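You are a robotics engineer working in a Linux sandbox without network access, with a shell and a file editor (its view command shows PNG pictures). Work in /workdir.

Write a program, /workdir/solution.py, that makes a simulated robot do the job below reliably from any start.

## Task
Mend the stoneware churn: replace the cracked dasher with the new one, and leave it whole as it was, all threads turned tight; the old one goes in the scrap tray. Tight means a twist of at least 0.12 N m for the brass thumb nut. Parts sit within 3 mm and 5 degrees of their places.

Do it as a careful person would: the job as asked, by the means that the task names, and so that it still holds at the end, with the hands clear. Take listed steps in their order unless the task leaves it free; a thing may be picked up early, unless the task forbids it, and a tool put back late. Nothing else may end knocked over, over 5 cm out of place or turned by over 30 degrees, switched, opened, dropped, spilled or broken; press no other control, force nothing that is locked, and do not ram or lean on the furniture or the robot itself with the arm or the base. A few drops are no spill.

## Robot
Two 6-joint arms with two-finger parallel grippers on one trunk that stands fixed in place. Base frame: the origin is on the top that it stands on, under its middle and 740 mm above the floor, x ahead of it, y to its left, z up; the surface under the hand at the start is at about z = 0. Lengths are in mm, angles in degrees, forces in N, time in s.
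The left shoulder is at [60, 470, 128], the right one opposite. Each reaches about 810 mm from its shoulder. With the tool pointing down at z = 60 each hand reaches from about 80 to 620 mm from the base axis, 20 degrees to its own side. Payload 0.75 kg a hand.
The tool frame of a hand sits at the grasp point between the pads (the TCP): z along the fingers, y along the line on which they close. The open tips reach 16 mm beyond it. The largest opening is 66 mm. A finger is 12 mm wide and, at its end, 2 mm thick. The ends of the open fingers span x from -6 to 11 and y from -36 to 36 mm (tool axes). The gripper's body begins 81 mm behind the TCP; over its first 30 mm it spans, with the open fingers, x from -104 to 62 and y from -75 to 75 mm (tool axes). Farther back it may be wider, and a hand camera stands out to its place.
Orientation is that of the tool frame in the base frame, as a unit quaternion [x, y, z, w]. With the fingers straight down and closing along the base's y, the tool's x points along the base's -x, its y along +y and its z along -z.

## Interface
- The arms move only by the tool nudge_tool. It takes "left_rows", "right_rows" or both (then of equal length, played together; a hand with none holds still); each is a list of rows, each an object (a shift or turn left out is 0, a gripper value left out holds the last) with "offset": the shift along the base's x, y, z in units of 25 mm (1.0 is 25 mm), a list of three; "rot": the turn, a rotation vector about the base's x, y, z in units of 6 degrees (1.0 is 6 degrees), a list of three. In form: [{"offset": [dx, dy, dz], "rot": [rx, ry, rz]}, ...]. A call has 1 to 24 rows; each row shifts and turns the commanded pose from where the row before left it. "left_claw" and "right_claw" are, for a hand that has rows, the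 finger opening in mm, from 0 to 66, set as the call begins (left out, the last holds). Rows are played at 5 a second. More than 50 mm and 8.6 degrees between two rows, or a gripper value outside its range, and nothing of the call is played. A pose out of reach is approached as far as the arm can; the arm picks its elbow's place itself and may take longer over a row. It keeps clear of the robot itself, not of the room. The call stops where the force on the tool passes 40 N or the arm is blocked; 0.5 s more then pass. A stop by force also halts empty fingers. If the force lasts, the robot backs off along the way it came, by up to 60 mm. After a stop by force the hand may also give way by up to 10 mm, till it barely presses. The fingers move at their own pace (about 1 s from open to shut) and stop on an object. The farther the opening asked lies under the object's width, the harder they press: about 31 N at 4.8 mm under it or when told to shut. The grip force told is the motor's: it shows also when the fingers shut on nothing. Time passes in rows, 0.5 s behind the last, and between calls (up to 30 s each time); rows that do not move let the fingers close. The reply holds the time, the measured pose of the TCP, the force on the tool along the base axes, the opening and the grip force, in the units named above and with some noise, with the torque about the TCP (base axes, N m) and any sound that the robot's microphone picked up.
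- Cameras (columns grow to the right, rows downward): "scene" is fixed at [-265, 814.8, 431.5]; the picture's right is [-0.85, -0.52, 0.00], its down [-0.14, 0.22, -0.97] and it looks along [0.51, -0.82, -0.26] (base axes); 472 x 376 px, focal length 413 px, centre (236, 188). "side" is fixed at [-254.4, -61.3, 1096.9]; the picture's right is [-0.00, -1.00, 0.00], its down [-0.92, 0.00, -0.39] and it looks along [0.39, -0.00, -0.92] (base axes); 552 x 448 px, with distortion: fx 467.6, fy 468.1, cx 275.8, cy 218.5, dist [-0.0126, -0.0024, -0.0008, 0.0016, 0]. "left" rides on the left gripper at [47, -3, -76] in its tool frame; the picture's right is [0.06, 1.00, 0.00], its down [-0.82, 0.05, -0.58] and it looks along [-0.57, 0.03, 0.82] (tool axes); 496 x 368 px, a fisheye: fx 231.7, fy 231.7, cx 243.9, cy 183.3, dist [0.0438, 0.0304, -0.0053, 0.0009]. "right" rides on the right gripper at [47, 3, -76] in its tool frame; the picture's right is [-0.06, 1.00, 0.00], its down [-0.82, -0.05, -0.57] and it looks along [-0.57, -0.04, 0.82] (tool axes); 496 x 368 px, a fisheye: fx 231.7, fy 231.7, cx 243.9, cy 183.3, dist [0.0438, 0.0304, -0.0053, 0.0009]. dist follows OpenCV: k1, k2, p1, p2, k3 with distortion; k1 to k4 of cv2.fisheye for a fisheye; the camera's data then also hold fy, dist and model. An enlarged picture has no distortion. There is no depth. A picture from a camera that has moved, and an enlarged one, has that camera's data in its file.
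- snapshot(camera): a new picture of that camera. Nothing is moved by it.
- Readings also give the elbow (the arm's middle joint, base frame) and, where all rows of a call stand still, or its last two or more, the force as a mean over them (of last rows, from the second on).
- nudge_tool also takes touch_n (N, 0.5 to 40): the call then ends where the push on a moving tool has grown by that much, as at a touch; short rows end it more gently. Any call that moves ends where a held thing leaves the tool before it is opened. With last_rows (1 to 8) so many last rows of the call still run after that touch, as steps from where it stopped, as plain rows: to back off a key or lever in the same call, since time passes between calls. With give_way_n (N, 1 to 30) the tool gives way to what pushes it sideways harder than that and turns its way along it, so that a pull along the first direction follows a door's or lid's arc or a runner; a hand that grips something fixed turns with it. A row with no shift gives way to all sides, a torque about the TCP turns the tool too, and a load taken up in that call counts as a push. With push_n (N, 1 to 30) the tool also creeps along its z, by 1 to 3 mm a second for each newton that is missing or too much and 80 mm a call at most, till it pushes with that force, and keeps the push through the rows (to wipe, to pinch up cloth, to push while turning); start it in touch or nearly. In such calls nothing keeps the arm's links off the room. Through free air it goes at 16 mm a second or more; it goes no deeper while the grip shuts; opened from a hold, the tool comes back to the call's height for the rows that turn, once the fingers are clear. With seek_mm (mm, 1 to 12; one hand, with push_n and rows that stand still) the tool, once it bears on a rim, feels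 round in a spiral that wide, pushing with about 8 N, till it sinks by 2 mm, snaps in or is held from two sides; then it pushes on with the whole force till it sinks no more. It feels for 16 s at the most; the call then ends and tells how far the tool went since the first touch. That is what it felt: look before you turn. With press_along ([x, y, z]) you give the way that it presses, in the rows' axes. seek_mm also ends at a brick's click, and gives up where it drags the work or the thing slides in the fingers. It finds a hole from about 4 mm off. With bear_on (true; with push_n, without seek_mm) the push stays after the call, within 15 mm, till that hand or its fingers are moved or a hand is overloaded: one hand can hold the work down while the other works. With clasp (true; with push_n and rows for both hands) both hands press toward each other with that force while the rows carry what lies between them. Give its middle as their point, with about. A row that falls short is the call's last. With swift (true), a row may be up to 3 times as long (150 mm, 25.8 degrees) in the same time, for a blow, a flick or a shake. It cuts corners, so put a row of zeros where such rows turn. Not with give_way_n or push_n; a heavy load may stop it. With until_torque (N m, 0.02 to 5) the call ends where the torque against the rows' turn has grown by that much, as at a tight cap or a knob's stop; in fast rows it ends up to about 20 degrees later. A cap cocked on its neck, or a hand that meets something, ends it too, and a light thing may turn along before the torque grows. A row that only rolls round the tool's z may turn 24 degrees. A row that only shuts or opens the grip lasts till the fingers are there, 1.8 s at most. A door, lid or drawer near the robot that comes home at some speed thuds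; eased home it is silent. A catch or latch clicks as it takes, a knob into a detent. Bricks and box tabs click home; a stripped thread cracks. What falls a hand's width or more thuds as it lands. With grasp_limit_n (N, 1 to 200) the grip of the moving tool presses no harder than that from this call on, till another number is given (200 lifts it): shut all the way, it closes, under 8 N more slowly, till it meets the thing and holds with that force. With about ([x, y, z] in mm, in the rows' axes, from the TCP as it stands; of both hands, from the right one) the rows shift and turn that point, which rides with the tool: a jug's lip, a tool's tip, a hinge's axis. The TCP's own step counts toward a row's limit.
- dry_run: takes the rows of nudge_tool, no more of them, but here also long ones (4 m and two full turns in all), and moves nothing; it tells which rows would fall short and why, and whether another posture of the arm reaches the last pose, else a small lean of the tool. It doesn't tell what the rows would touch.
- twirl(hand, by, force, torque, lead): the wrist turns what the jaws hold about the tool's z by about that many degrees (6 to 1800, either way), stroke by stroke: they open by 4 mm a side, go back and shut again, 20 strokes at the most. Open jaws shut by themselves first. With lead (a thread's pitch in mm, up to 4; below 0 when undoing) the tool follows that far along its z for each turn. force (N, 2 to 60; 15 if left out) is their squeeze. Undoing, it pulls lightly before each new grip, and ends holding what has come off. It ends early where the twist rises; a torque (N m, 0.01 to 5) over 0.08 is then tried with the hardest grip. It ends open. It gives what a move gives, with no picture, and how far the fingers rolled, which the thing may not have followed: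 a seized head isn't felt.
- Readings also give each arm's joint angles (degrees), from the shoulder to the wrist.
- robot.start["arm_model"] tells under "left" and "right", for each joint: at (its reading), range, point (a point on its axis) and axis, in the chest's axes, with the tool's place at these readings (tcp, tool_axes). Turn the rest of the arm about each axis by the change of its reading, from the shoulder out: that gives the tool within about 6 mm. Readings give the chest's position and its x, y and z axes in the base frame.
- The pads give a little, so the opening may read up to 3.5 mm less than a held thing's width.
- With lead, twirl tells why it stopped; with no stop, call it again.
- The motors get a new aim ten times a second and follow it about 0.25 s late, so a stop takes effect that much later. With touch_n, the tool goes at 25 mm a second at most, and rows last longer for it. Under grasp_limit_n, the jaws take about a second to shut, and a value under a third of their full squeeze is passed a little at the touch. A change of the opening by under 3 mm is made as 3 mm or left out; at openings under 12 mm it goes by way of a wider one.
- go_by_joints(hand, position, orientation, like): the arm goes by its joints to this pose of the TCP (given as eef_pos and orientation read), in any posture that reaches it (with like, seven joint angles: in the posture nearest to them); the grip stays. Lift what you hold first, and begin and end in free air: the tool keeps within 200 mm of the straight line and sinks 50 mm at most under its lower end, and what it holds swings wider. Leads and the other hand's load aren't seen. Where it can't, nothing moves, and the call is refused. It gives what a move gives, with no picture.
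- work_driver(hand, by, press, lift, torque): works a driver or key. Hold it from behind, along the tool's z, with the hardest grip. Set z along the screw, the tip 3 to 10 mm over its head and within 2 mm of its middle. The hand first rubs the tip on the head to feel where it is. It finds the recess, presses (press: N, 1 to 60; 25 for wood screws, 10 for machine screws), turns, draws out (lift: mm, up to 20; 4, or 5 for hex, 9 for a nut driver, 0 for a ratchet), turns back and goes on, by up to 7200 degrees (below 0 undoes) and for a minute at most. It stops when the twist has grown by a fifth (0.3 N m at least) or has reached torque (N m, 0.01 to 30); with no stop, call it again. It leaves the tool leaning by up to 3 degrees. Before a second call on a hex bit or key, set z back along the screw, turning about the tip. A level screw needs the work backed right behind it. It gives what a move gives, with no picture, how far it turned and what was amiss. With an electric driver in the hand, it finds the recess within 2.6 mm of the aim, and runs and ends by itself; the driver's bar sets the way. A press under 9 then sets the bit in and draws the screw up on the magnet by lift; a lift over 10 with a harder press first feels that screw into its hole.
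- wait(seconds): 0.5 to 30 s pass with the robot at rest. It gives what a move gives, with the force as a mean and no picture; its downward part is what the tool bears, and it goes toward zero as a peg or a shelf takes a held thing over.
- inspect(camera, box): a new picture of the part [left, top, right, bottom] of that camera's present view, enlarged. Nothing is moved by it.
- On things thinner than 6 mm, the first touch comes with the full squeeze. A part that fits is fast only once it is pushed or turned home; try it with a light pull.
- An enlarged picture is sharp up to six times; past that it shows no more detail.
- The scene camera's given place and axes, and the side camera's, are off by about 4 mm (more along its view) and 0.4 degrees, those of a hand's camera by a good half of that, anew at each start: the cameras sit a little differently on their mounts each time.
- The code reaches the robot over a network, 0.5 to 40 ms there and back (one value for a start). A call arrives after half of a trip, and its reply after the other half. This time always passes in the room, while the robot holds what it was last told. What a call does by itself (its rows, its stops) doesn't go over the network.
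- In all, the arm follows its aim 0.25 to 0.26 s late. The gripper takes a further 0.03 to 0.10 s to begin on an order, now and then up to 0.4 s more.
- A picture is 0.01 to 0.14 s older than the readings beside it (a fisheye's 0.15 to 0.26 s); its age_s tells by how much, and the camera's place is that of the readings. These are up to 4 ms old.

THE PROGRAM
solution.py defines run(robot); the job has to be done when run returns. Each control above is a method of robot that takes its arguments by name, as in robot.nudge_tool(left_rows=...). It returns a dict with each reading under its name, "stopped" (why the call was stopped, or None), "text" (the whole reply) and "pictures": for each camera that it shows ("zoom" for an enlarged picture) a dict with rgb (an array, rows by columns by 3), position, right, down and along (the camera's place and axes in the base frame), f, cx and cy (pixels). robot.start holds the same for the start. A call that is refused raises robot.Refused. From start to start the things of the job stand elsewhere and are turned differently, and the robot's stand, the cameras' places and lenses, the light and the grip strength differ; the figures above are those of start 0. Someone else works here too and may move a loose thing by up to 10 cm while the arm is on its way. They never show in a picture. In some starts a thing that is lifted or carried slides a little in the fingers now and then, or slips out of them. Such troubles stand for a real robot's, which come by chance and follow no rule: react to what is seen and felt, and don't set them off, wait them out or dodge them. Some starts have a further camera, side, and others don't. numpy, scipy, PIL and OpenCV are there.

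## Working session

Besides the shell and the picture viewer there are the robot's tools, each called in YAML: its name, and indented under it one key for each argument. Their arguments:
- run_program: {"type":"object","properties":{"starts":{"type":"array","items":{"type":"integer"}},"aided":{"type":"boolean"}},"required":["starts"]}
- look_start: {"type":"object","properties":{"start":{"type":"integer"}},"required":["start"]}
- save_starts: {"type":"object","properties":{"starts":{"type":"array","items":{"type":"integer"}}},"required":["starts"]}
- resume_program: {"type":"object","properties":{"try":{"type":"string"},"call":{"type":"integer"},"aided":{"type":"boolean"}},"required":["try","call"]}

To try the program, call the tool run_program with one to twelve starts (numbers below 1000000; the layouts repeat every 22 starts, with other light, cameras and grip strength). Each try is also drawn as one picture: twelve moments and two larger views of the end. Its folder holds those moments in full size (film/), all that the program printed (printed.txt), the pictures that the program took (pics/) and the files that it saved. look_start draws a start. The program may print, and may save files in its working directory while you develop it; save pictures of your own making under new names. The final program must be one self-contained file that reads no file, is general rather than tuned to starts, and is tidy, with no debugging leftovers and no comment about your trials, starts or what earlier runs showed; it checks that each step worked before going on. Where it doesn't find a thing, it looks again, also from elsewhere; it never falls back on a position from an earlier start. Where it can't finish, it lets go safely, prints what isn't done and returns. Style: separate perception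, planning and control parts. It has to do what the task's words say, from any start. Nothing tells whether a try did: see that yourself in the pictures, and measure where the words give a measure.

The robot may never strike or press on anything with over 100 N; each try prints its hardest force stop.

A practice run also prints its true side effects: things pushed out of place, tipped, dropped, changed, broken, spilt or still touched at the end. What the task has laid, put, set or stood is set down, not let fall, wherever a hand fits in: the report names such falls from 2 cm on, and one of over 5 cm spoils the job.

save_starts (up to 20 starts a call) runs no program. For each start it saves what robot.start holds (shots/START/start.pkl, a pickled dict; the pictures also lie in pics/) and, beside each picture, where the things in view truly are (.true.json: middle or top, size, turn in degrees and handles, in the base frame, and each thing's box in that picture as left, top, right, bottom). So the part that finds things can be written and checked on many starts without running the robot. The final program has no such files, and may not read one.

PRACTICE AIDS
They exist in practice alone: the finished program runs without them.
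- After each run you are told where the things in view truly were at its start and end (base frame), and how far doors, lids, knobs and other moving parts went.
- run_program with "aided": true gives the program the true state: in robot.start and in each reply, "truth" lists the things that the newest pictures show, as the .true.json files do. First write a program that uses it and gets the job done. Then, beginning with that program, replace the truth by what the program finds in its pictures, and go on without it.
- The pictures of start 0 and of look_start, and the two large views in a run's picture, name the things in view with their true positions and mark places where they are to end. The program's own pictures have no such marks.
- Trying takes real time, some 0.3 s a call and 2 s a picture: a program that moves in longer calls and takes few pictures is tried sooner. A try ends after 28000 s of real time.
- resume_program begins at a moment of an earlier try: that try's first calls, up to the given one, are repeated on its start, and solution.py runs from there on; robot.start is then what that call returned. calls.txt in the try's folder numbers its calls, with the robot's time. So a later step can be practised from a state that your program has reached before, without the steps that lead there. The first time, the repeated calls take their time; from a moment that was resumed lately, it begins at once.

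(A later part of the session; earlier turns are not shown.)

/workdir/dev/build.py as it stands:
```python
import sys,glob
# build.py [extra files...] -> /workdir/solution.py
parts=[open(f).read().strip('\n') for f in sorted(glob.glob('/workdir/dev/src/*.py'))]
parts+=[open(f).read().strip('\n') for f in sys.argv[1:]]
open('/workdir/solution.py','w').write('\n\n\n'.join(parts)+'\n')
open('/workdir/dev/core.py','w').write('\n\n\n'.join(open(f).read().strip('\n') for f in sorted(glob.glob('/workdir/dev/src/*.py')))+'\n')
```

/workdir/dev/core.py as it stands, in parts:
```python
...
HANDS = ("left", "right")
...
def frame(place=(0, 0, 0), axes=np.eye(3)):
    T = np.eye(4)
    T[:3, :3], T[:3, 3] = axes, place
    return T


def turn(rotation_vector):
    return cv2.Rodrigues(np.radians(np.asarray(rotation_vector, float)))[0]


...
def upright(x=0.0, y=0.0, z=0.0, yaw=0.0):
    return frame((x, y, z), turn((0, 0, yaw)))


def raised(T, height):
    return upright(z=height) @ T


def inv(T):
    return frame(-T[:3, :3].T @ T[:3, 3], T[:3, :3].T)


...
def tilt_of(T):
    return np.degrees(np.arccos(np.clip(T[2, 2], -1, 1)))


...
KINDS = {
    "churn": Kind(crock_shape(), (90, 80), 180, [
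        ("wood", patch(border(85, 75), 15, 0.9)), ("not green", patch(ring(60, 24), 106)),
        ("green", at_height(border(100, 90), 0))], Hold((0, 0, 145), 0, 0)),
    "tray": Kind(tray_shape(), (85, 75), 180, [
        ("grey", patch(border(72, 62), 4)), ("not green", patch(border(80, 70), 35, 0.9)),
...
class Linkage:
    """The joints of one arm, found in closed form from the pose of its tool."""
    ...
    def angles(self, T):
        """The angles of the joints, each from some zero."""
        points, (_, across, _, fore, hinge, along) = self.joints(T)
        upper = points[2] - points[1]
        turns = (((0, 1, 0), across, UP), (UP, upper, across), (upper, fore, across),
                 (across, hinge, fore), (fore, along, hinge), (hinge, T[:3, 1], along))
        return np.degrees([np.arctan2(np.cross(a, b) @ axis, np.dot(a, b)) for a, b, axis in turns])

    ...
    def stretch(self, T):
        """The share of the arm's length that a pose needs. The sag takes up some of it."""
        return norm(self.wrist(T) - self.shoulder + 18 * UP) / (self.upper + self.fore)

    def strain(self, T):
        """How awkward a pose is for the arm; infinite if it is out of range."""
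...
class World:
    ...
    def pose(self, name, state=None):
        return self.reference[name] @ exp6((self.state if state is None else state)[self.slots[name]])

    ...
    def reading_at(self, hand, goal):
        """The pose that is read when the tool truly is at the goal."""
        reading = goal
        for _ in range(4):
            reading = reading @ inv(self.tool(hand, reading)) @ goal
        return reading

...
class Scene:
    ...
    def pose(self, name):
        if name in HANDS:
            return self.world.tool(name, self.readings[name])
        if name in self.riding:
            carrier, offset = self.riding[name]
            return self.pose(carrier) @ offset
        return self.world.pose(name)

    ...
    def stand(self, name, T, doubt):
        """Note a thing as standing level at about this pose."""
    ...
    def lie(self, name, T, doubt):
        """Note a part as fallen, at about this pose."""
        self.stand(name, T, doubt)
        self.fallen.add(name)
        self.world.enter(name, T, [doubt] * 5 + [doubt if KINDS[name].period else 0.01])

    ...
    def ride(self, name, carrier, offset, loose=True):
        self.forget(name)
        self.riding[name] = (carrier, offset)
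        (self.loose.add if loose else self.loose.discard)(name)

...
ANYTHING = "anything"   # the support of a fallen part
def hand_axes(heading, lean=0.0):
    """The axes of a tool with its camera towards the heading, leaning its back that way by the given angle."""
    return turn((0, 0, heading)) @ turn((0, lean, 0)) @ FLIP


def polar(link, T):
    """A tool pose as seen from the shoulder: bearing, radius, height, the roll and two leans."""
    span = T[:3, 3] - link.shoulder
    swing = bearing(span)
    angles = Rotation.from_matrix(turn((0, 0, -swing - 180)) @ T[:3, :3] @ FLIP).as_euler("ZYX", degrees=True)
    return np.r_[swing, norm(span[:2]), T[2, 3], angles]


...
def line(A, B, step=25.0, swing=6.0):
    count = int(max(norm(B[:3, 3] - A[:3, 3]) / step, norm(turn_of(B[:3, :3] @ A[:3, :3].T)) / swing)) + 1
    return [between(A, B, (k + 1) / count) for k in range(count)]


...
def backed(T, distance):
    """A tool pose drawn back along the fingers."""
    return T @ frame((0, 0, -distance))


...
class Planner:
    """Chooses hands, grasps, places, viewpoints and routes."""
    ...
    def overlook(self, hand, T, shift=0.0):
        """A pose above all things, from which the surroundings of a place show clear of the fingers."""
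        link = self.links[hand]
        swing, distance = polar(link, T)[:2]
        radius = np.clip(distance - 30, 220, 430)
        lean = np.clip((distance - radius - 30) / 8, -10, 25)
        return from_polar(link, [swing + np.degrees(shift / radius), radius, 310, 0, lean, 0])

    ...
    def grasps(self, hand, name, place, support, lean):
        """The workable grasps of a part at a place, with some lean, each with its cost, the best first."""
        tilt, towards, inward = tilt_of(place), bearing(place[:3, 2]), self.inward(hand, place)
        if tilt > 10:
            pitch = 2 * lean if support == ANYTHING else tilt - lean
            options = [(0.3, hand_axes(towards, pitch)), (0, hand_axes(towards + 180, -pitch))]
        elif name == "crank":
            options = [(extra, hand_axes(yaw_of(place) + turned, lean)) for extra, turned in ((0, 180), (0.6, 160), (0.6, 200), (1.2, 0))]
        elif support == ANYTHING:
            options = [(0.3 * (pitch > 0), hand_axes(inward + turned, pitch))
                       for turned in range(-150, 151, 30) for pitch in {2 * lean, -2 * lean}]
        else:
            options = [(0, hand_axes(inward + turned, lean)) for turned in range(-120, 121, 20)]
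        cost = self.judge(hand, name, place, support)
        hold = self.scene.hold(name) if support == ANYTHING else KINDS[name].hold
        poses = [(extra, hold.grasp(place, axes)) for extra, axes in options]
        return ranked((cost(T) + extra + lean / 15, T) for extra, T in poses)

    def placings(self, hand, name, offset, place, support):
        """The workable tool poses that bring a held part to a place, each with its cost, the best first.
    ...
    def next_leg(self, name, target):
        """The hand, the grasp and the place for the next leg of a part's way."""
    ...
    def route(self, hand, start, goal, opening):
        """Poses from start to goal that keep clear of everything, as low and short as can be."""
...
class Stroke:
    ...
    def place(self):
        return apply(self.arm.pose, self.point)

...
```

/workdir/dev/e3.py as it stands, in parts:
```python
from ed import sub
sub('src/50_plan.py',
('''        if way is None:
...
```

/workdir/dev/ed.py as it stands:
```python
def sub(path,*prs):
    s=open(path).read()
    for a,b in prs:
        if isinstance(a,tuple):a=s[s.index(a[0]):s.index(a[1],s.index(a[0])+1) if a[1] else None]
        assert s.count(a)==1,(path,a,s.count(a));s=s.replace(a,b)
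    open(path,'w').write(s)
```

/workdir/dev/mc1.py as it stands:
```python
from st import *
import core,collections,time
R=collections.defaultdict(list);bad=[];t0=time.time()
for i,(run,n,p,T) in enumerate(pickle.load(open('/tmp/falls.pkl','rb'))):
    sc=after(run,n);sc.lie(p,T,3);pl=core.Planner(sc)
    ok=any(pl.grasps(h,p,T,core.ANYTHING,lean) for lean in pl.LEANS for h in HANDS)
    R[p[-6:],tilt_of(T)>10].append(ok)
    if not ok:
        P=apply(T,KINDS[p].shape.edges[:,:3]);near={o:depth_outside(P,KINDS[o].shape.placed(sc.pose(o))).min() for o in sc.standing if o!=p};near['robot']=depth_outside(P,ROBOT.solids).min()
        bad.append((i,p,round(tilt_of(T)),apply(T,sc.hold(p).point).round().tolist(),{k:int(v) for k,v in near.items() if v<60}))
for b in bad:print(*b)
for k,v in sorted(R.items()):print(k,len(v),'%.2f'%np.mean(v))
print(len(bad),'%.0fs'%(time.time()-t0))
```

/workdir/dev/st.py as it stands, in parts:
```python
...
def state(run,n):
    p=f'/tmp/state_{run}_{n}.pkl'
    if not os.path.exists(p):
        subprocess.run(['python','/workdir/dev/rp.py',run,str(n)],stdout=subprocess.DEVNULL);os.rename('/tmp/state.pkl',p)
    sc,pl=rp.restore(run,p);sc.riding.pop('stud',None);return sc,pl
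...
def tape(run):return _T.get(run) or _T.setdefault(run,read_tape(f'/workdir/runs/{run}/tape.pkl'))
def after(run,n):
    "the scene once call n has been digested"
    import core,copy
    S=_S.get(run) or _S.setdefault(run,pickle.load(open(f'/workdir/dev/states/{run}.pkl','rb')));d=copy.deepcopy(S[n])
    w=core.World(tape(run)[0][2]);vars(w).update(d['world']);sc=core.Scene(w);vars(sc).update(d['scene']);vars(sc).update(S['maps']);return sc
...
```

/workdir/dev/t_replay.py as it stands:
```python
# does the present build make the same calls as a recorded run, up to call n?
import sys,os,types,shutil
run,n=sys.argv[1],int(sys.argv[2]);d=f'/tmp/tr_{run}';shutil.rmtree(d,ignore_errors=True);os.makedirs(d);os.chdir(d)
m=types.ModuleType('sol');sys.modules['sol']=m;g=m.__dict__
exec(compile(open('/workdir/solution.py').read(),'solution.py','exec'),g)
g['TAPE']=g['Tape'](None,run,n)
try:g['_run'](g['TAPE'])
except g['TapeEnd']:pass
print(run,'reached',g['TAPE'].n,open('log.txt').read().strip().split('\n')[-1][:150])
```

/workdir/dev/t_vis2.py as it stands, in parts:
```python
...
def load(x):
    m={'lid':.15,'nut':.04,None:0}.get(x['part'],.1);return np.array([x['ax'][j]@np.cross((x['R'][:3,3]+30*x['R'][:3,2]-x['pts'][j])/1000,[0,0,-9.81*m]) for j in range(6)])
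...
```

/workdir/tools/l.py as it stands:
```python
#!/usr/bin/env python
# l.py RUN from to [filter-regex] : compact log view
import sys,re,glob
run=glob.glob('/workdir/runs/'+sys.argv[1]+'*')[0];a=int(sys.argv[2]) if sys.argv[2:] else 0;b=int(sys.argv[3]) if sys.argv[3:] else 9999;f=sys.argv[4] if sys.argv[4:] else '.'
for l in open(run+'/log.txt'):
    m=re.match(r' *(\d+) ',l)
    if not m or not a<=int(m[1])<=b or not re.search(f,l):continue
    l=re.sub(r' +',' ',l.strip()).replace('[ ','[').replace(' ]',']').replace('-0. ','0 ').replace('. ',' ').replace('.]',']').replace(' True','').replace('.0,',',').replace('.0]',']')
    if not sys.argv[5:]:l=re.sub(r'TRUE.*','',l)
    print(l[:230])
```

```bash
cd /workdir/dev; export OMP_NUM_THREADS=1 OPENBLAS_NUM_THREADS=1; python - <<'E'
from ed import sub
sub('src/50_plan.py',
 ('''            pitch = 2 * lean if support == ANYTHING else tilt - lean
            options = [(0.3, hand_axes(towards, pitch)), (0, hand_axes(towards + 180, -pitch))]
''','''            leans = {(2 * lean, 0), (-lean, 0), *product((0, lean), (-lean, lean))} if support == ANYTHING else [(tilt - lean, 0)]
            options = [(extra + abs(side) / 30, turn(side * place[:3, 2]) @ hand_axes(towards + turned, way * pitch))
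                       for pitch, side in leans for extra, turned, way in ((0.3, 0, 1), (0, 180, -1))]
'''))
E
python build.py; python mc1.py | grep -v ' 0 \[' ; cat > mc3.py <<'E'
from st import *
import core,collections,time
np.set_printoptions(precision=0,suppress=True,linewidth=200)
F=pickle.load(open('/tmp/falls.pkl','rb'))
def legs(sc,name):
    pl=core.Planner(sc)
    try:
      for leg in range(4):
        t0=time.time();hand,g,(place,sup)=pl.next_leg(name,None);off=inv(g)@sc.pose(name);T=pl.placings(hand,name,off,place,sup)[0][1]
        print('|',hand,polar(pl.links[hand],g)[[1,3,4,5]],'->',place[:2,3],polar(pl.links[hand],T)[[1,3,4,5]],'slant %.0f'%tilt_of(T@off),'%.0fs'%(time.time()-t0),end=' ')
        if not sup:break
        sc.lie(name,T@off,3)
    except core.Trouble as e:print(e,end='')
    print(flush=True)
if not sys.argv[1:]:
    sc,pl=state('080_start102',213);legs(sc,'old dasher')
for i in map(int,sys.argv[1:]):
    run,n,p,T=F[i];sc=after(run,n);sc.lie(p,T,3);print(i,p,end=' ');legs(sc,p)
E
python mc3.py; (python mc3.py 17 18 37 164 171 220 234 > /tmp/a.log &  python mc3.py 254 270 301 303 323 372 425 431; wait); cat /tmp/a.log
```

```text
78 crank 90 [398.0, 422.0, 17.0] {'leaflet': 18}
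98 crank 90 [168.0, -517.0, 17.0] {'robot': 2}
125 new dasher 90 [88.0, 32.0, 37.0] {'churn': 14, 'tray': 32, 'old dasher': 27, 'robot': 27}
175 crank 90 [185.0, -471.0, 17.0] {'robot': 5}
301 crank 90 [62.0, -82.0, 17.0] {'churn': 3, 'robot': 36}
406 crank 90 [150.0, 237.0, 17.0] {'churn': 34}
('crank', np.False_) 53 0.91
('crank', np.True_) 70 0.93
('dasher', np.False_) 38 1.00
('dasher', np.True_) 83 0.99
('lid', np.False_) 64 1.00
('nut', np.False_) 172 0.97
16 13s
| right [299.64   1.76  -0.01 -10.  ] -> [ 280. -430.] [181.84  -6.5  -59.53  -0.  ] slant 30 3s 
254 crank | left [373.   2.   0.  20.] -> [240. 290.] [273. 133.  60.   0.] slant 30 1s 
270 crank | left [298. -13.   0. -20.] -> [400. 450.] [ 308. -134.   60.    0.] slant 30 2s 
301 crank no hand can stand the crank up
303 crank | right [300. 147.  -0. -20.] -> [ 480. -450.] [ 381. -123.   60.   -0.] slant 30 3s 
323 new dasher | left [595.   4.  10.  10.] -> [420. 170.] [463.  85. -68.   0.] slant 30 1s 
372 crank | right [342. -96.  -0. -20.] -> [ 240. -290.] [ 273. -133.   60.   -0.] slant 30 3s 
425 old dasher | right [463. -56.   2. -28.] -> [ 280. -430.] [193. -49. -78.   0.] slant 30 1s 
431 crank | left [158.  33.  19. -21.] -> [300. 450.] [212.   2. -40.  -0.] slant 30 3s 
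17 crank | left [162.  40.  19. -21.] -> [300. 490.] [220.  -8. -40.  -0.] slant 30 5s 
18 new dasher | left [368.  38.   0. -10.] -> [540. 370.] [493.  97. -78.  -0.] slant 30 3s 
37 new dasher | right [435. -48.  10. -10.] -> [ 280. -390.] [192.  -0. -50.   0.] slant 30 5s 
164 crank | right [151.   3. -10.   0.] -> [ 280. -570.] [296. -89. -10.   0.] slant 90 3s | right [295. -90.  20.   0.] -> [ 280. -570.] [234.  -4. -40.   0.] slant 30 12s 
171 old dasher | right [417.   5.   0. -10.] -> [340. -30.] [ 529. -102.  -60.    0.] slant 30 3s 
220 new dasher | right [389. 121.  20.  20.] -> [ 340. -490.] [239.  -7. -58.  -0.] slant 30 4s 
234 crank | left [162. -61.  10.  10.] -> [320. 490.] [266.  -6. -50.  -0.] slant 30 6s 
```

```bash
cd /workdir/dev; cat tape.py; sed -n 208,215p ../runs/080_start102/calls.txt; export OMP_NUM_THREADS=1 OPENBLAS_NUM_THREADS=1; python build.py dbg.py tape.py; python t_replay.py 080_start102 212
```

```text
# ---- record / replay ----
import os,pickle,json
def _pack(r):
    r=dict(r)
    if r.get('pictures'): r['pictures']={k:{**p,'rgb':cv2.imencode('.png',np.ascontiguousarray(p['rgb']))[1]} for k,p in r['pictures'].items()}
    return r
def _unpack(r):
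    r=dict(r)
    if r.get('pictures'): r['pictures']={k:{**p,'rgb':cv2.imdecode(p['rgb'],1)} for k,p in r['pictures'].items()}
    return r
def read_tape(path):
    out=[]
    with open(path,'rb') as f:
        while True:
            try: out.append(pickle.load(f))
            except EOFError: return out
def read_time(src,n): return next(r['t'] for _,_,r in read_tape(f'/workdir/runs/{src}/tape.pkl')[n::-1] if 't' in r)
class TapeEnd(BaseException): pass
class Tape:
    def __init__(s,robot,src=None,upto=None):
        s.robot=robot;s.old=[];s.n=0;s.stop=1e9
        s.Refused=getattr(robot,'Refused',KeyError)
        if robot is not None and os.path.exists('/workdir/dev/resume.txt') and robot.start.get('t',1)>0.5:
            L=open('/workdir/dev/resume.txt').read().strip().split('\n');src,upto,stop=min((l.split() for l in L),key=lambda w:abs(read_time(w[0],int(w[1]))-robot.start['t']));upto=int(upto);s.stop=int(stop)
        if src: s.old=read_tape(f'/workdir/runs/{src}/tape.pkl')[:None if upto is None else upto+1]
        s.f=open('tape.pkl','wb') if robot is not None else None
        s.start=_unpack(s.old[0][2]) if s.old else robot.start
        s.save('start',{},s.start)
    def save(s,name,kw,r):
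        if s.f: pickle.dump((name,kw,_pack(r)),s.f);s.f.flush()
    def __getattr__(s,name):
        def call(**kw):
            s.n+=1
            if s.n>s.stop:raise TapeEnd()
            if s.n<len(s.old):
                assert s.old[s.n][0]==name,(s.n,name,s.old[s.n][0])
                r=_unpack(s.old[s.n][2])
            elif s.robot is None: raise TapeEnd()
            else:
                try:r=getattr(s.robot,name)(**kw)
                except s.Refused as e:
                    s.save(name,kw,{'refused':str(e)});log('REFUSED',name,str(e)[:200]);raise
            s.save(name,kw,r)
            if 'refused' in r:raise s.Refused(r['refused'])
            return r
        return call
_run=run
def run(robot):
    global TAPE
    TAPE=Tape(robot)
    try:_run(TAPE)
    except TapeEnd:print('stopped for the test')
208 324.2 s nudge_tool
209 324.9 s nudge_tool
210 325.0 s snapshot
211 328.4 s nudge_tool
212 328.4 s snapshot
213 351.6 s nudge_tool
214 352.5 s nudge_tool
215 353.4 s nudge_tool
Setback: the hand was stopped on its way.
080_start102 reached 213  212    > take_hold right old dasher <[  90.4 -171.9   37.2]|-94 t10.0>
```

```bash
cd /workdir/dev; echo "080_start102 212 9999" > resume.txt; cd ..; python tools/l.py 080_start101 0 999 | grep -n -E '!|> (bring|recover|locate|hunt|set_down|fit_on|take_hold)|measure new|find' | sed -n '14,60p' | cut -c1-220
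```

```text
213:134 > take_hold left lid <[227.1 110.3 136.7]|115 t0.0>
234:151 > set_down left lid <[320 330 0]|-28 t0.0> None
248:161 > bring old dasher tray
249:161 > take_hold left old dasher <[227.5 110.2 116]|115 t0.0>
272:179 > set_down left old dasher <[140 -50 0]|0 t0.0> None
285:191 > take_hold right old dasher <[141.5 -48.4 86]|-121 t0.0>
303:207 > set_down right old dasher <[245.4 -240.4 4]|106 t0.0> tray
307:209 # find tray m 0.95 s 0.71 <[243 -239.4 0]|105 t0.0> d [1.6 2 0 0 0 -1.4]
323:220 > bring new dasher churn
324:220 > take_hold right new dasher <[64 -243.2 86]|-91 t0.0>
341:236 # measure new dasher m 0.97 s 0.67 <[63 -247 51.7]|55 t0.1> d [0.5 0.1 0.2 0.1 -0.3 0.3] off <[0.5 -0.2 86.5]|-146 t0.9>
342:236 > set_down right new dasher <[140 -50 0]|0 t0.0> None
344:238 # measure new dasher m 0.99 s 0.71 <[138.6 -51.5 47.3]|44 t0.4> d [0.1 0.1 -0.1 0 0 13.5] off <[0.4 -0.1 86.6]|-159 t0.9>
354:246 > take_hold left new dasher <[140.5 -51.8 86]|119 t0.0>
371:263 # measure new dasher False m 0.41 s 0.77 <[139.1 -49.6 49.8]|30 t0.2> d [0 0 0 0 0 0] off <[3.3 -1.1 85.1]|88 t0.2>
372:263 ! lift Trouble("the new dasher doesn't show where it should")
373:263 ! bring Trouble("the new dasher doesn't show where it should")
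374:263 > recover new dasher
377:264 > locate new dasher
378:265 # measure new dasher False m 0.36 s 0.77 <[139.2 -49.2 49.4]|30 t0.2> d [0 0 0 0 0 0] off <[3.3 -1.1 85.1]|88 t0.2>
379:265 > bring new dasher table
380:265 > set_down left new dasher <[500 370 0]|-13 t0.0> None
382:268 # measure new dasher False m 0.37 s 0.88 <[503.4 371.9 48.7]|93 t0.4> d [0 0 0 0 0 0] off <[3.3 -1.1 85.1]|88 t0.2>
385:270 ! set_down Trouble('something is under the new dasher')
386:270 ! bring Trouble('something is under the new dasher')
387:270 ! locate Trouble('something is under the new dasher')
388:270 ! recover Trouble('something is under the new dasher')
389:270 > recover new dasher
396:275 > locate new dasher
397:276 # measure new dasher m 0.81 s 0.91 <[500.6 370.7 29.8]|96 t0.5> d [2.2 1.6 -19.4 0.8 -0.7 4] off <[5 1 104.5]|85 t1.2>
398:276 > bring new dasher churn
399:276 > fit_on left new dasher
406:280 # measure new dasher m 0.93 s 0.92 <[226.4 112.8 166.2]|79 t0.1> d [0.1 0 -0.1 0 -0.1 -0] off <[5 1.2 104.6]|85 t1.2>
448:321 # measure new dasher m 0.91 s 0.89 <[227.3 113.6 30.6]|96 t0.0> d [0.5 -0.5 0.5 0.1 0 16.9] off <[-0.5 0.5 30.5]|-163 t0.1>
451:321 > bring lid churn
452:321 > take_hold left lid <[321.9 329.2 36.5]|152 t0.0>
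470:337 > fit_on left lid
476:340 # measure new dasher m 0.80 s 0.88 <[226.9 113.7 30.6]|96 t0.0> d [-0.1 0.3 0 0 0 -0] off <[-0.4 0.2 30.5]|-163 t0.1>
501:364 # measure new dasher m 0.99 s 0.84 <[227.6 113.7 30.2]|96 t0.1> d [-0.2 0 -0.4 0.1 0 0.2] off <[-0.2 0.3 30.1]|-163 t0.1>
505:364 > bring crank churn
506:364 > take_hold left crank <[362 530 20]|-168 t0.0>
524:380 > fit_on left crank
530:383 # measure new dasher m 0.79 s 0.68 <[227.4 113.8 30.3]|96 t0.1> d [0 0.1 0.2 0 0 -0.1] off <[-0.2 0.2 30.3]|-163 t0.1>
548:399 > take_hold left crank <[227.8 111.9 149.7]|96 t0.0>
570:413 > bring nut churn
571:413 > take_hold left nut <[80 189.7 20]|74 t0.0>
589:429 > fit_on left nut
```

resume_program:
  try: "080_start102"
  call: 212

```text
start 102: the program ran to its end; ended at 418 s after 69 calls; force stops 0; side effects: none; picture: runs/081_start102/film.png
truly, at the start (base frame, mm): stoneware churn middle [216.0, 124.0, 77.0], turned -147.0 degrees; new dasher middle [38.0, -234.0, 56.0], turned -42.0 degrees; wooden churn lid middle [216.0, 124.0, 114.0], turned -147.0 degrees; red churn crank middle [194.0, 109.0, 149.0], turned -147.0 degrees; brass thumb nut middle [216.0, 124.0, 148.0], turned -147.0 degrees; crock scrap top [236.0, -184.0, 4.0], turned -120.0 degrees; scrap tray middle [236.0, -184.0, 18.0], turned -120.0 degrees; leaflet middle [506.0, 88.0, 133.0], turned -90.0 degrees
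truly, at the end (base frame, mm): stoneware churn middle [216.0, 124.0, 77.0], turned -147.0 degrees; new dasher middle [37.0, -234.0, 56.0], turned -41.0 degrees; wooden churn lid middle [356.0, 490.0, 14.0], turned -68.0 degrees; red churn crank middle [340.0, 281.0, 21.0], turned -20.0 degrees; brass thumb nut middle [116.0, 251.0, 6.0], turned -112.0 degrees; cracked dasher middle [269.0, -435.0, 56.0], turned -115.0 degrees; crock scrap top [236.0, -184.0, 4.0], turned -120.0 degrees; scrap tray middle [236.0, -184.0, 18.0], turned -120.0 degrees
Setback: the hand was stopped on its way.
Setback: the old dasher doesn't show where it was.
Setback: the hand was stopped.
Setback: the hand was stopped.
Setback: the hand was stopped.
Setback: the hand was stopped.
Setback: the hand was stopped.
Setback: the hand was stopped.
Setback: the hand was stopped.
Setback: the hand was stopped.
Setback: the hand was stopped.
Setback: the hand was stopped.
Setback: the hand was stopped.
Setback: the hand was stopped.
Setback: the hand was stopped.
Setback: the hand was stopped.
Not done: bring the old dasher to the tray; bring the new dasher to the churn; bring the lid to the churn; put the crank back as it was; put the nut on and tighten it; look the churn over; take the hands clear.
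```

```bash
cd /workdir; python tools/l.py 081_start102 212 262 | cut -c1-260 | head -110
```

```text
212 # observe churn m 0.98 s 0.63 <[220.8 123.7 0]|-147 t0.0> d [0.1 -0.1 0 0 0 0]
212 # observe old dasher m 0.88 s 1.00 <[96.2 -88 36.2]|-5 t89.4> d [0.3 -0.1 0 0.2 -0.4 0.2]
212 # observe old dasher m 0.89 s 1.00 <[96.2 -88.2 36.5]|-5 t89.5> d [-0.1 0.2 0.2 0 0.1 -0.2]
212 # observe old dasher m 0.65 s 0.89 <[96.2 -88.1 36.5]|-4 t89.5> d [0 0 -0.1 0 0.1 0.1]
212 # find_fallen old dasher m 0.83 s 0.88 <[96.2 -88.1 36.5]|-4 t89.5> d [11.2 21.9 61.1 86 32.2 -38.4]
212 < make_out
212 > bring old dasher tray
212 > take_hold right old dasher <[90.4 -171.9 37.2]|-94 t10.0>
213  r travel <[102.7 -174.1 102.8]|-94 t9.9> F [-2 -10 0] Tz 0.06 op 41.6
214 # observe old dasher m 0.63 s 0.79 <[96.5 -88.2 36.5]|-4 t89.7> d [0.2 0.3 0 0.1 0.2 0.1]
215  r s25.0 <[97.8 -171.8 77.1]|-94 t10.1> [2 3 5] gap 40.8 [0 -0.7] lag 0.0 push -1
216  r s24.5 <[92.9 -172.6 52.7]|-94 t9.9> [1 2 4] gap 15.9 [0.7 0.5] lag 0.0 push -1
217  r pause <[92.4 -173.3 51.3]|-94 t9.9> F [1 3 5] Tz 0.07 op 41.6
218 # observe old dasher m 0.34 s 0.71 <[96.7 -88.2 36.7]|-4 t89.8> d [0 0.3 0 0 0 0.2]
219  r s8.6 <[91.7 -171.4 41.8]|-94 t10.0> [1 2 5] gap 4.8 [0.1 -0.7] lag 0.0 push -0
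220  r s4.3 <[90.5 -173.2 36.5]|-94 t9.9> [1 2 5] gap -0.7 [0.3 1.1] lag 0.0 push -1
221  r grip <[90.4 -173.2 35.4]|-93 t9.8> F [0 1 2] Tz 0.06 op 17.5
221 > lift right old dasher
222  r s4.0 <[90.7 -175.4 36.2]|-93 t9.9> [0 -1 -8] gap 44.2 [-0.3 2.1] lag 3.2 push -1
223  r s4.0 <[90.7 -174.3 39.7]|-94 t9.9> [-1 -2 -8] gap 40.7 [-0.3 1] lag 3.7 push -0
224  r s4.0 <[90.3 -173 43.6]|-93 t9.9> [0 -2 -9] gap 36.8 [0.1 -0.2] lag 0.0 push -0
225  r s22.0 <[91.1 -173.7 64.8]|-93 t9.9> [0 -1 -7] gap 35.6 [-0.7 0.4] lag 0.0 push -2
226  r s21.4 <[91.3 -173.7 86.2]|-94 t9.8> [0 -1 -7] gap 14.1 [-0.9 0.4] lag 0.0 push -2
227  r pause <[91 -173.9 86.7]|-94 t9.8> F [0 -1 -7] Tz 0.01 op 16.8
228 # measure old dasher m 0.86 s 0.33 <[97.1 -88.5 88.5]|-4 t89.5> d [-1.1 0.4 -0.4 -0.2 0.4 5.2] off <[-85.6 -0.3 -3]|-90 t89.8>
228 > set_down right old dasher <[280 -430 0]|0 t0.0> None
229  r travel <[236.7 -440.7 143.3]|-165 t59.8> F [3 1 2] Tz -0.02 op 16.8
230 # measure old dasher m 0.96 s 0.35 <[279.8 -429.3 70.6]|-101 t29.5> d [0.3 -1 0.3 -0.8 -0.3 0.8] off <[-85.3 -0.1 -2]|-90 t89.4>
231  r s25.0 <[237.2 -440.9 118]|-166 t59.8> [3 2 3] gap 23.9 [-0.9 -0.4] lag 0.0 push -3
232  r s14.3 <[236.5 -441.3 102.8]|-166 t59.8> [3 1 3] gap 8.7 [-0.2 0.1] lag 0.0 push -3
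233  r s3.0 <[236.9 -440.7 99]|-166 t59.8> [3 0 3] gap 9.9 [-0.7 -0.5] lag 0.0 push -2
234  r s3.0 <[235.7 -441.7 96.2]|-165 t59.7> [4 1 7] gap 7.1 [0.5 0.5] lag 0.0 push 1
235  r s3.0 <[235.5 -442.2 95.8]|-165 t59.7> [0 -2 16] gap 6.7 [0.7 1] lag 2.6 push 10
235 > let_go right old dasher
236  r relax <[235.9 -442.4 95.7]|-165 t59.9> F [2 0 4] Tz -0.03 op 16.8
237  r let_go <[285.3 -429.7 124.9]|-165 t60.1> F [-11 -3 -1] Tz 0.02 op 41.9
238 # observe old dasher False m 0.32 s 0.85 <[278.8 -431 0]|-102 t0.0> d [0 0 0 0 0 0]
238 # find old dasher False m 0.66 s 0.89 <[278.8 -431 0]|-102 t0.0> d [0 0 0 0 0 0]
238 ! set_down Trouble("the old dasher doesn't show where it was")
238 ! bring Trouble("the old dasher doesn't show where it was")
238 > recover old dasher
238 > withdraw right
239  r relax <[285.7 -429.6 125]|-165 t59.9> F [1 0 0] Tz -0.07 op 41.9
240  r s25.0 <[305.3 -424.5 136.4]|-165 t59.9> [-11 -3 -1] gap 46.7 [0 -0.4] lag 0.0 push 1
241  r s25.0 <[325.9 -419.2 149.6]|-165 t59.9> [-12 -3 -2] gap 21.8 [0.4 -0.6] lag 0.0 push 0
242  r step <[331.8 -418.1 151.4]|-165 t60.0> F [-12 -2 -2] Tz -0.01 op 41.9
242 ! withdraw Trouble('the hand was stopped')
242 ! recover Trouble('the hand was stopped')
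242 > recover old dasher
242 > withdraw right
244  r relax <[332.2 -418.1 151.3]|-165 t59.9> F [0 1 -1] Tz -0.05 op 41.9
245  r step <[333.2 -417.8 151.8]|-165 t59.7> F [-9 -2 -3] Tz 0.02 op 41.9
245 ! withdraw Trouble('the hand was stopped')
245 ! recover Trouble('the hand was stopped')
245 > recover old dasher
245 > withdraw right
247  r relax <[333.3 -417.7 151.9]|-165 t59.6> F [1 0 -1] Tz -0.04 op 41.9
248  r step <[334.3 -417.6 152.1]|-165 t59.4> F [-10 -2 -3] Tz 0.01 op 41.9
248 ! withdraw Trouble('the hand was stopped')
248 ! recover Trouble('the hand was stopped')
248 > recover old dasher
248 > withdraw right
250  r relax <[334.4 -417.6 152.2]|-165 t59.3> F [-1 -1 -1] Tz -0.01 op 41.9
251  r step <[335.5 -417.5 152.8]|-165 t59.0> F [-10 -2 -2] Tz 0.00 op 41.9
251 ! withdraw Trouble('the hand was stopped')
251 ! recover Trouble('the hand was stopped')
251 > recover old dasher
251 > withdraw right
253  r relax <[335.6 -417.5 152.9]|-165 t59.0> F [2 1 -1] Tz 0.02 op 41.9
254  r step <[335.9 -417.2 153.1]|-165 t58.9> F [-10 -1 -2] Tz -0.02 op 41.9
254 ! withdraw Trouble('the hand was stopped')
254 ! recover Trouble('the hand was stopped')
254 > recover old dasher
254 > withdraw right
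256  r relax <[336 -417.2 153.1]|-165 t58.9> F [4 1 1] Tz -0.01 op 41.9
257  r step <[337 -417.3 153.6]|-165 t58.7> F [-10 -2 -2] Tz -0.03 op 41.9
257 ! withdraw Trouble('the hand was stopped')
257 ! recover Trouble('the hand was stopped')
257 < attempt False
257 > attempt finish
257 > finish
257 > withdraw right
259  r relax <[337.1 -417.3 153.7]|-165 t58.6> F [1 1 0] Tz -0.02 op 41.9
260  r step <[338 -416.9 154.2]|-165 t58.4> F [-9 -2 -4] Tz 0.01 op 41.9
260 ! withdraw Trouble('the hand was stopped')
260 ! finish Trouble('the hand was stopped')
260 > recover None
260 > withdraw right
262  r relax <[338.2 -416.8 154.4]|-165 t58.2> F [1 0 0] Tz -0.02 op 41.9
```

```bash
cd /workdir/dev; export OMP_NUM_THREADS=1 OPENBLAS_NUM_THREADS=1; python build.py; cat > t_w2.py <<'E'
from st import *
import core
np.set_printoptions(precision=1,suppress=True,linewidth=200)
t=tape('081_start102');print(t[0][2]['arm_model']['right']['range']);link=core.Linkage(t[0][2],'right')
for n in (213,229,237,241,242,245,260):
    r=t[n][2];T=frame(r['right_eef_pos'],Rotation.from_quat(r['right_orientation']).as_matrix())
    print(n,r['right_joint angles'],link.angles(T),'%.2f'%link.stretch(T),link.strain(T))
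print(t[242][2]['text'][:500])
E
python t_w2.py
```

```text
[[-175.0, 175.0], [-104.0, 70.0], [0.0, 0.0], [2.0, 178.0], [-175.0, 175.0], [-105.0, 126.0], [-175.0, 175.0]]
213 [75.5, -4.4, 0.0, 121.1, 10.5, 66.4, -14.4] [ 75.6   6.9 109.8  10.4  66.4 -14.3] 0.59 0.17990598934693597
229 [12.5, 9.5, 0.0, 115.8, -2.8, 115.1, -1.9] [ 12.6  20.6 104.6  -2.8 115.   -1.8] 0.62 0.04593977251459962
237 [12.0, 19.4, 0.0, 105.0, -1.9, 116.1, -1.8] [ 12.   30.6  93.8  -1.9 116.1  -1.8] 0.69 0.03137303895147655
241 [12.3, 23.9, 0.0, 92.2, -1.9, 124.3, -1.9] [ 12.3  35.1  81.   -1.9 124.3  -1.9] 0.77 inf
242 [12.3, 24.8, 0.0, 90.3, -2.0, 125.3, -2.0] [ 12.4  36.   79.1  -2.  125.3  -1.9] 0.78 inf
245 [12.3, 24.8, 0.0, 90.0, -2.0, 125.3, -2.0] [ 12.3  36.   78.8  -1.9 125.3  -1.9] 0.78 inf
260 [12.3, 24.8, 0.0, 88.7, -2.0, 125.3, -2.0] [ 12.4  36.   77.5  -2.  125.2  -2. ] 0.79 inf
t: 389.7
left_eef_pos: [321.3, 446.9, 332.4]
left_orientation: [0.041, 0.999, -0.004, -0.01]
left_force: [-0.6, 0.5, 0.9]
left_wrist_torque: [0.02, 0.02, 0.01]
left_opening: 65.3
left_grip_force: 0.0
left_joint angles: [4.7, -14.4, 0.0, 85.2, 0.6, 110.4, 0.1]
left_elbow: [43.1, 471.0, 433.0]
right_eef_pos: [332.5, -416.0, 149.7]
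right_orientation: [-0.106, 0.858, -0.063, -0.499]
right_force: [-12.2, -2.5, -1.6]
right_wrist_torque: [0.07, -0.31, -0.01]
right_opening: 41.9
right_grip_force: 0.0
ri
```

```bash
cd /workdir/dev; export OMP_NUM_THREADS=1 OPENBLAS_NUM_THREADS=1; cat > mc4.py <<'E'
from st import *
import core,collections,time
from core import backed,raised,line,Trouble
np.set_printoptions(precision=0,suppress=True,linewidth=200)
F=pickle.load(open('/tmp/falls.pkl','rb'))
LO=np.array([-175,-93,-9,-175,8,-172]);HI=np.array([175,80,165,175,124,172])
def bad(link,poses):
    for T in poses:
        a=link.angles(T)
        if link.stretch(T)>.995:return 'stretch'
        if (a<LO).any() or (a>HI).any():return 'j%d=%.0f'%(np.argmax((a<LO)|(a>HI)),a[np.argmax((a<LO)|(a>HI))])
def legs(sc,name):
    pl=core.Planner(sc);out=[];at={}
    def go(hand,goal,tag,op,direct=False):
        start=at.get(hand,pl.overlook(hand,goal));sc.readings[hand]=sc.world.reading_at(hand,start)
        try:b=bad(pl.links[hand],line(start,goal) if direct else pl.route(hand,start,goal,op))
        except Trouble as e:b=str(e)
        if b:out.append(tag+':'+b)
        at[hand]=goal;sc.readings[hand]=sc.world.reading_at(hand,goal)
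    op=KINDS[name].opening
    try:
      for leg in range(4):
        hand,g,(place,sup)=pl.next_leg(name,None);off=inv(g)@sc.pose(name)
        go(hand,backed(g,70),'approach',66);go(hand,g,'in',op,True);sc.ride(name,hand,off);go(hand,raised(g,65),'lift',20,True)
        T=pl.placings(hand,name,off,place,sup)[0][1]
        go(hand,raised(T,50),'carry',20);go(hand,T,'down',20,True)
        sc.lie(name,T@off,3) if sup else sc.stand(name,upright(*(T@off)[:2,3],0,0),3)
        go(hand,backed(T,60),'back',op,True)
        if not sup:
            go(hand,pl.overlook(hand,T),'away',66);at[hand]=backed(T,60)
            G=pl.grasps(hand,name,sc.pose(name),None,0)
            if G:go(hand,backed(G[0][1],70),'next',op)
            break
      else:out.append('endless')
    except Trouble as e:out.append(str(e))
    return leg,out
a,b=map(int,sys.argv[1:3]);n_=0;t0=time.time()
for i,(run,n,p,T) in enumerate(F):
    if tilt_of(T)<10 or i%b!=a:continue
    sc=after(run,n);sc.lie(p,T,3);pl=core.Planner(sc)
    if not any(pl.grasps(h,p,T,core.ANYTHING,lean) for lean in pl.LEANS for h in HANDS):continue
    leg,out=legs(sc,p);n_+=1
    if out:print(i,p,leg,out,flush=True)
print(n_,'cases %.0fs'%(time.time()-t0))
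E
(python mc4.py 0 2 > /tmp/a.log 2>&1 &  python mc4.py 1 2; wait); cat /tmp/a.log
```

```text
7 new dasher 0 ['away:j4=124']
25 old dasher 0 ['approach:there is no room for the hand where it should go', 'away:j4=125']
33 new dasher 0 ['away:j4=124']
83 old dasher 0 ['approach:j4=125']
85 new dasher 0 ['carry:j4=126', 'away:j4=125', 'next:j4=126']
87 crank 0 ['carry:j4=129', 'next:j0=176']
93 old dasher 0 ['approach:j4=127']
97 old dasher 0 ['carry:j4=127', 'down:j0=175', 'back:j0=175', 'away:j0=175', 'next:j0=175']
99 old dasher 0 ['carry:j4=124', 'away:j4=124', 'next:j4=126']
109 crank 0 ['away:j0=-175', 'next:j4=126']
119 old dasher 0 ['carry:there is no clear way for the hand', 'down:j0=180', 'back:j0=-180', 'away:j0=-180', 'next:j0=-179']
141 new dasher 0 ['carry:j4=128']
153 new dasher 0 ['carry:j4=125', 'away:j4=127', 'next:j4=125']
157 new dasher 0 ['carry:j4=124', 'away:j4=127', 'next:j4=125']
163 old dasher 0 ['carry:j4=126', 'away:j4=128', 'next:j4=125']
165 new dasher 0 ['approach:j4=124']
193 new dasher 0 ['away:j4=125', 'next:j4=126']
205 new dasher 0 ['approach:j4=124']
215 new dasher 0 ['carry:j4=124', 'next:j4=125']
217 new dasher 0 ['approach:j4=126', 'carry:j4=125']
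239 new dasher 0 ['carry:j4=128', 'away:j4=124', 'next:j4=125']
247 new dasher 0 ['approach:j4=124', 'away:j4=125']
259 old dasher 0 ['away:j4=128']
265 old dasher 0 ['approach:j4=126']
269 old dasher 0 ['away:j4=128']
271 new dasher 0 ['approach:j4=125']
275 new dasher 0 ['approach:j4=125', 'away:j4=128']
291 new dasher 0 ['carry:j4=124']
321 crank 0 ['away:j4=129']
323 new dasher 0 ['carry:there is no clear way for the hand', 'away:j4=124']
329 crank 0 ['approach:j4=125']
355 old dasher 0 ['away:j4=126']
369 new dasher 0 ['away:j4=127', 'next:j4=125']
383 new dasher 0 ['approach:j4=125', 'away:j4=125']
409 new dasher 0 ['away:j4=124']
413 crank 0 ['carry:j4=124']
417 old dasher 0 ['away:j4=125']
419 new dasher 0 ['away:j4=124']
425 old dasher 0 ['away:j4=128', 'next:j4=126']
433 crank 0 ['away:j4=127', 'next:j4=128']
435 new dasher 0 ['approach:j4=126']
475 old dasher 0 ['away:j4=125', 'next:j4=124']
77 cases 482s
8 new dasher 0 ['away:j4=124']
18 new dasher 0 ['away:j4=125']
20 new dasher 0 ['approach:j4=126']
30 new dasher 0 ['away:j4=125']
64 crank 0 ['back:j4=124']
70 crank 0 ['carry:j4=128']
84 old dasher 0 ['carry:j4=125', 'away:j4=124', 'next:j4=126']
90 crank 0 ['carry:j4=125', 'next:j0=176']
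96 old dasher 0 ['carry:j4=125', 'away:j4=124', 'next:j0=-176']
112 new dasher 0 ['carry:j4=126']
116 crank 0 ['away:j0=-175', 'next:j4=126']
118 old dasher 0 ['carry:j4=125', 'away:j4=125', 'next:j4=125']
126 new dasher 0 ['carry:j4=127', 'away:j4=126', 'next:j4=124']
128 crank 0 ['away:j4=125', 'next:j4=128']
134 new dasher 0 ['carry:j4=125', 'away:j4=127', 'next:j4=125']
142 new dasher 0 ['carry:j4=125', 'away:j4=127', 'next:j4=125']
144 new dasher 0 ['approach:j4=125']
148 new dasher 0 ['carry:j4=124']
158 crank 0 ['away:j4=125', 'next:j4=128']
162 crank 1 ['away:j4=128']
180 new dasher 0 ['away:j4=125', 'next:j4=126']
184 crank 0 ['away:j4=128']
206 new dasher 0 ['carry:j4=124', 'away:j4=126', 'next:j4=124']
208 new dasher 0 ['approach:j4=124']
218 new dasher 0 ['approach:j5=-173', 'carry:j5=173', 'away:j4=125', 'next:j4=125']
220 new dasher 0 ['carry:j4=125', 'away:j4=125', 'next:j4=126']
236 crank 0 ['approach:j4=126']
238 new dasher 0 ['carry:j4=125', 'away:j4=124', 'next:j4=125']
246 new dasher 0 ['away:j4=128']
254 crank 0 ['away:j4=128']
288 new dasher 0 ['approach:j4=125']
322 new dasher 0 ['carry:j4=124', 'away:j4=126']
334 new dasher 0 ['carry:j4=125', 'away:j4=125']
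356 new dasher 0 ['carry:j4=125', 'away:j4=126']
360 new dasher 0 ['back:j4=126', 'away:j4=128', 'next:j4=127']
372 crank 0 ['away:j4=128']
380 crank 0 ['away:j4=128', 'next:j4=128']
390 old dasher 0 ['carry:j4=125', 'away:j4=128', 'next:j4=125']
410 new dasher 0 ['away:j4=124']
412 crank 0 ['away:j4=127', 'next:j4=128']
414 new dasher 0 ['away:j4=128']
440 new dasher 0 ['next:j4=124']
448 crank 0 ['away:j4=128']
456 new dasher 0 ['next:j4=124']
474 crank 0 ['away:j4=129', 'next:j4=124']
476 crank 0 ['approach:stretch', 'in:stretch']
70 cases 455s
```

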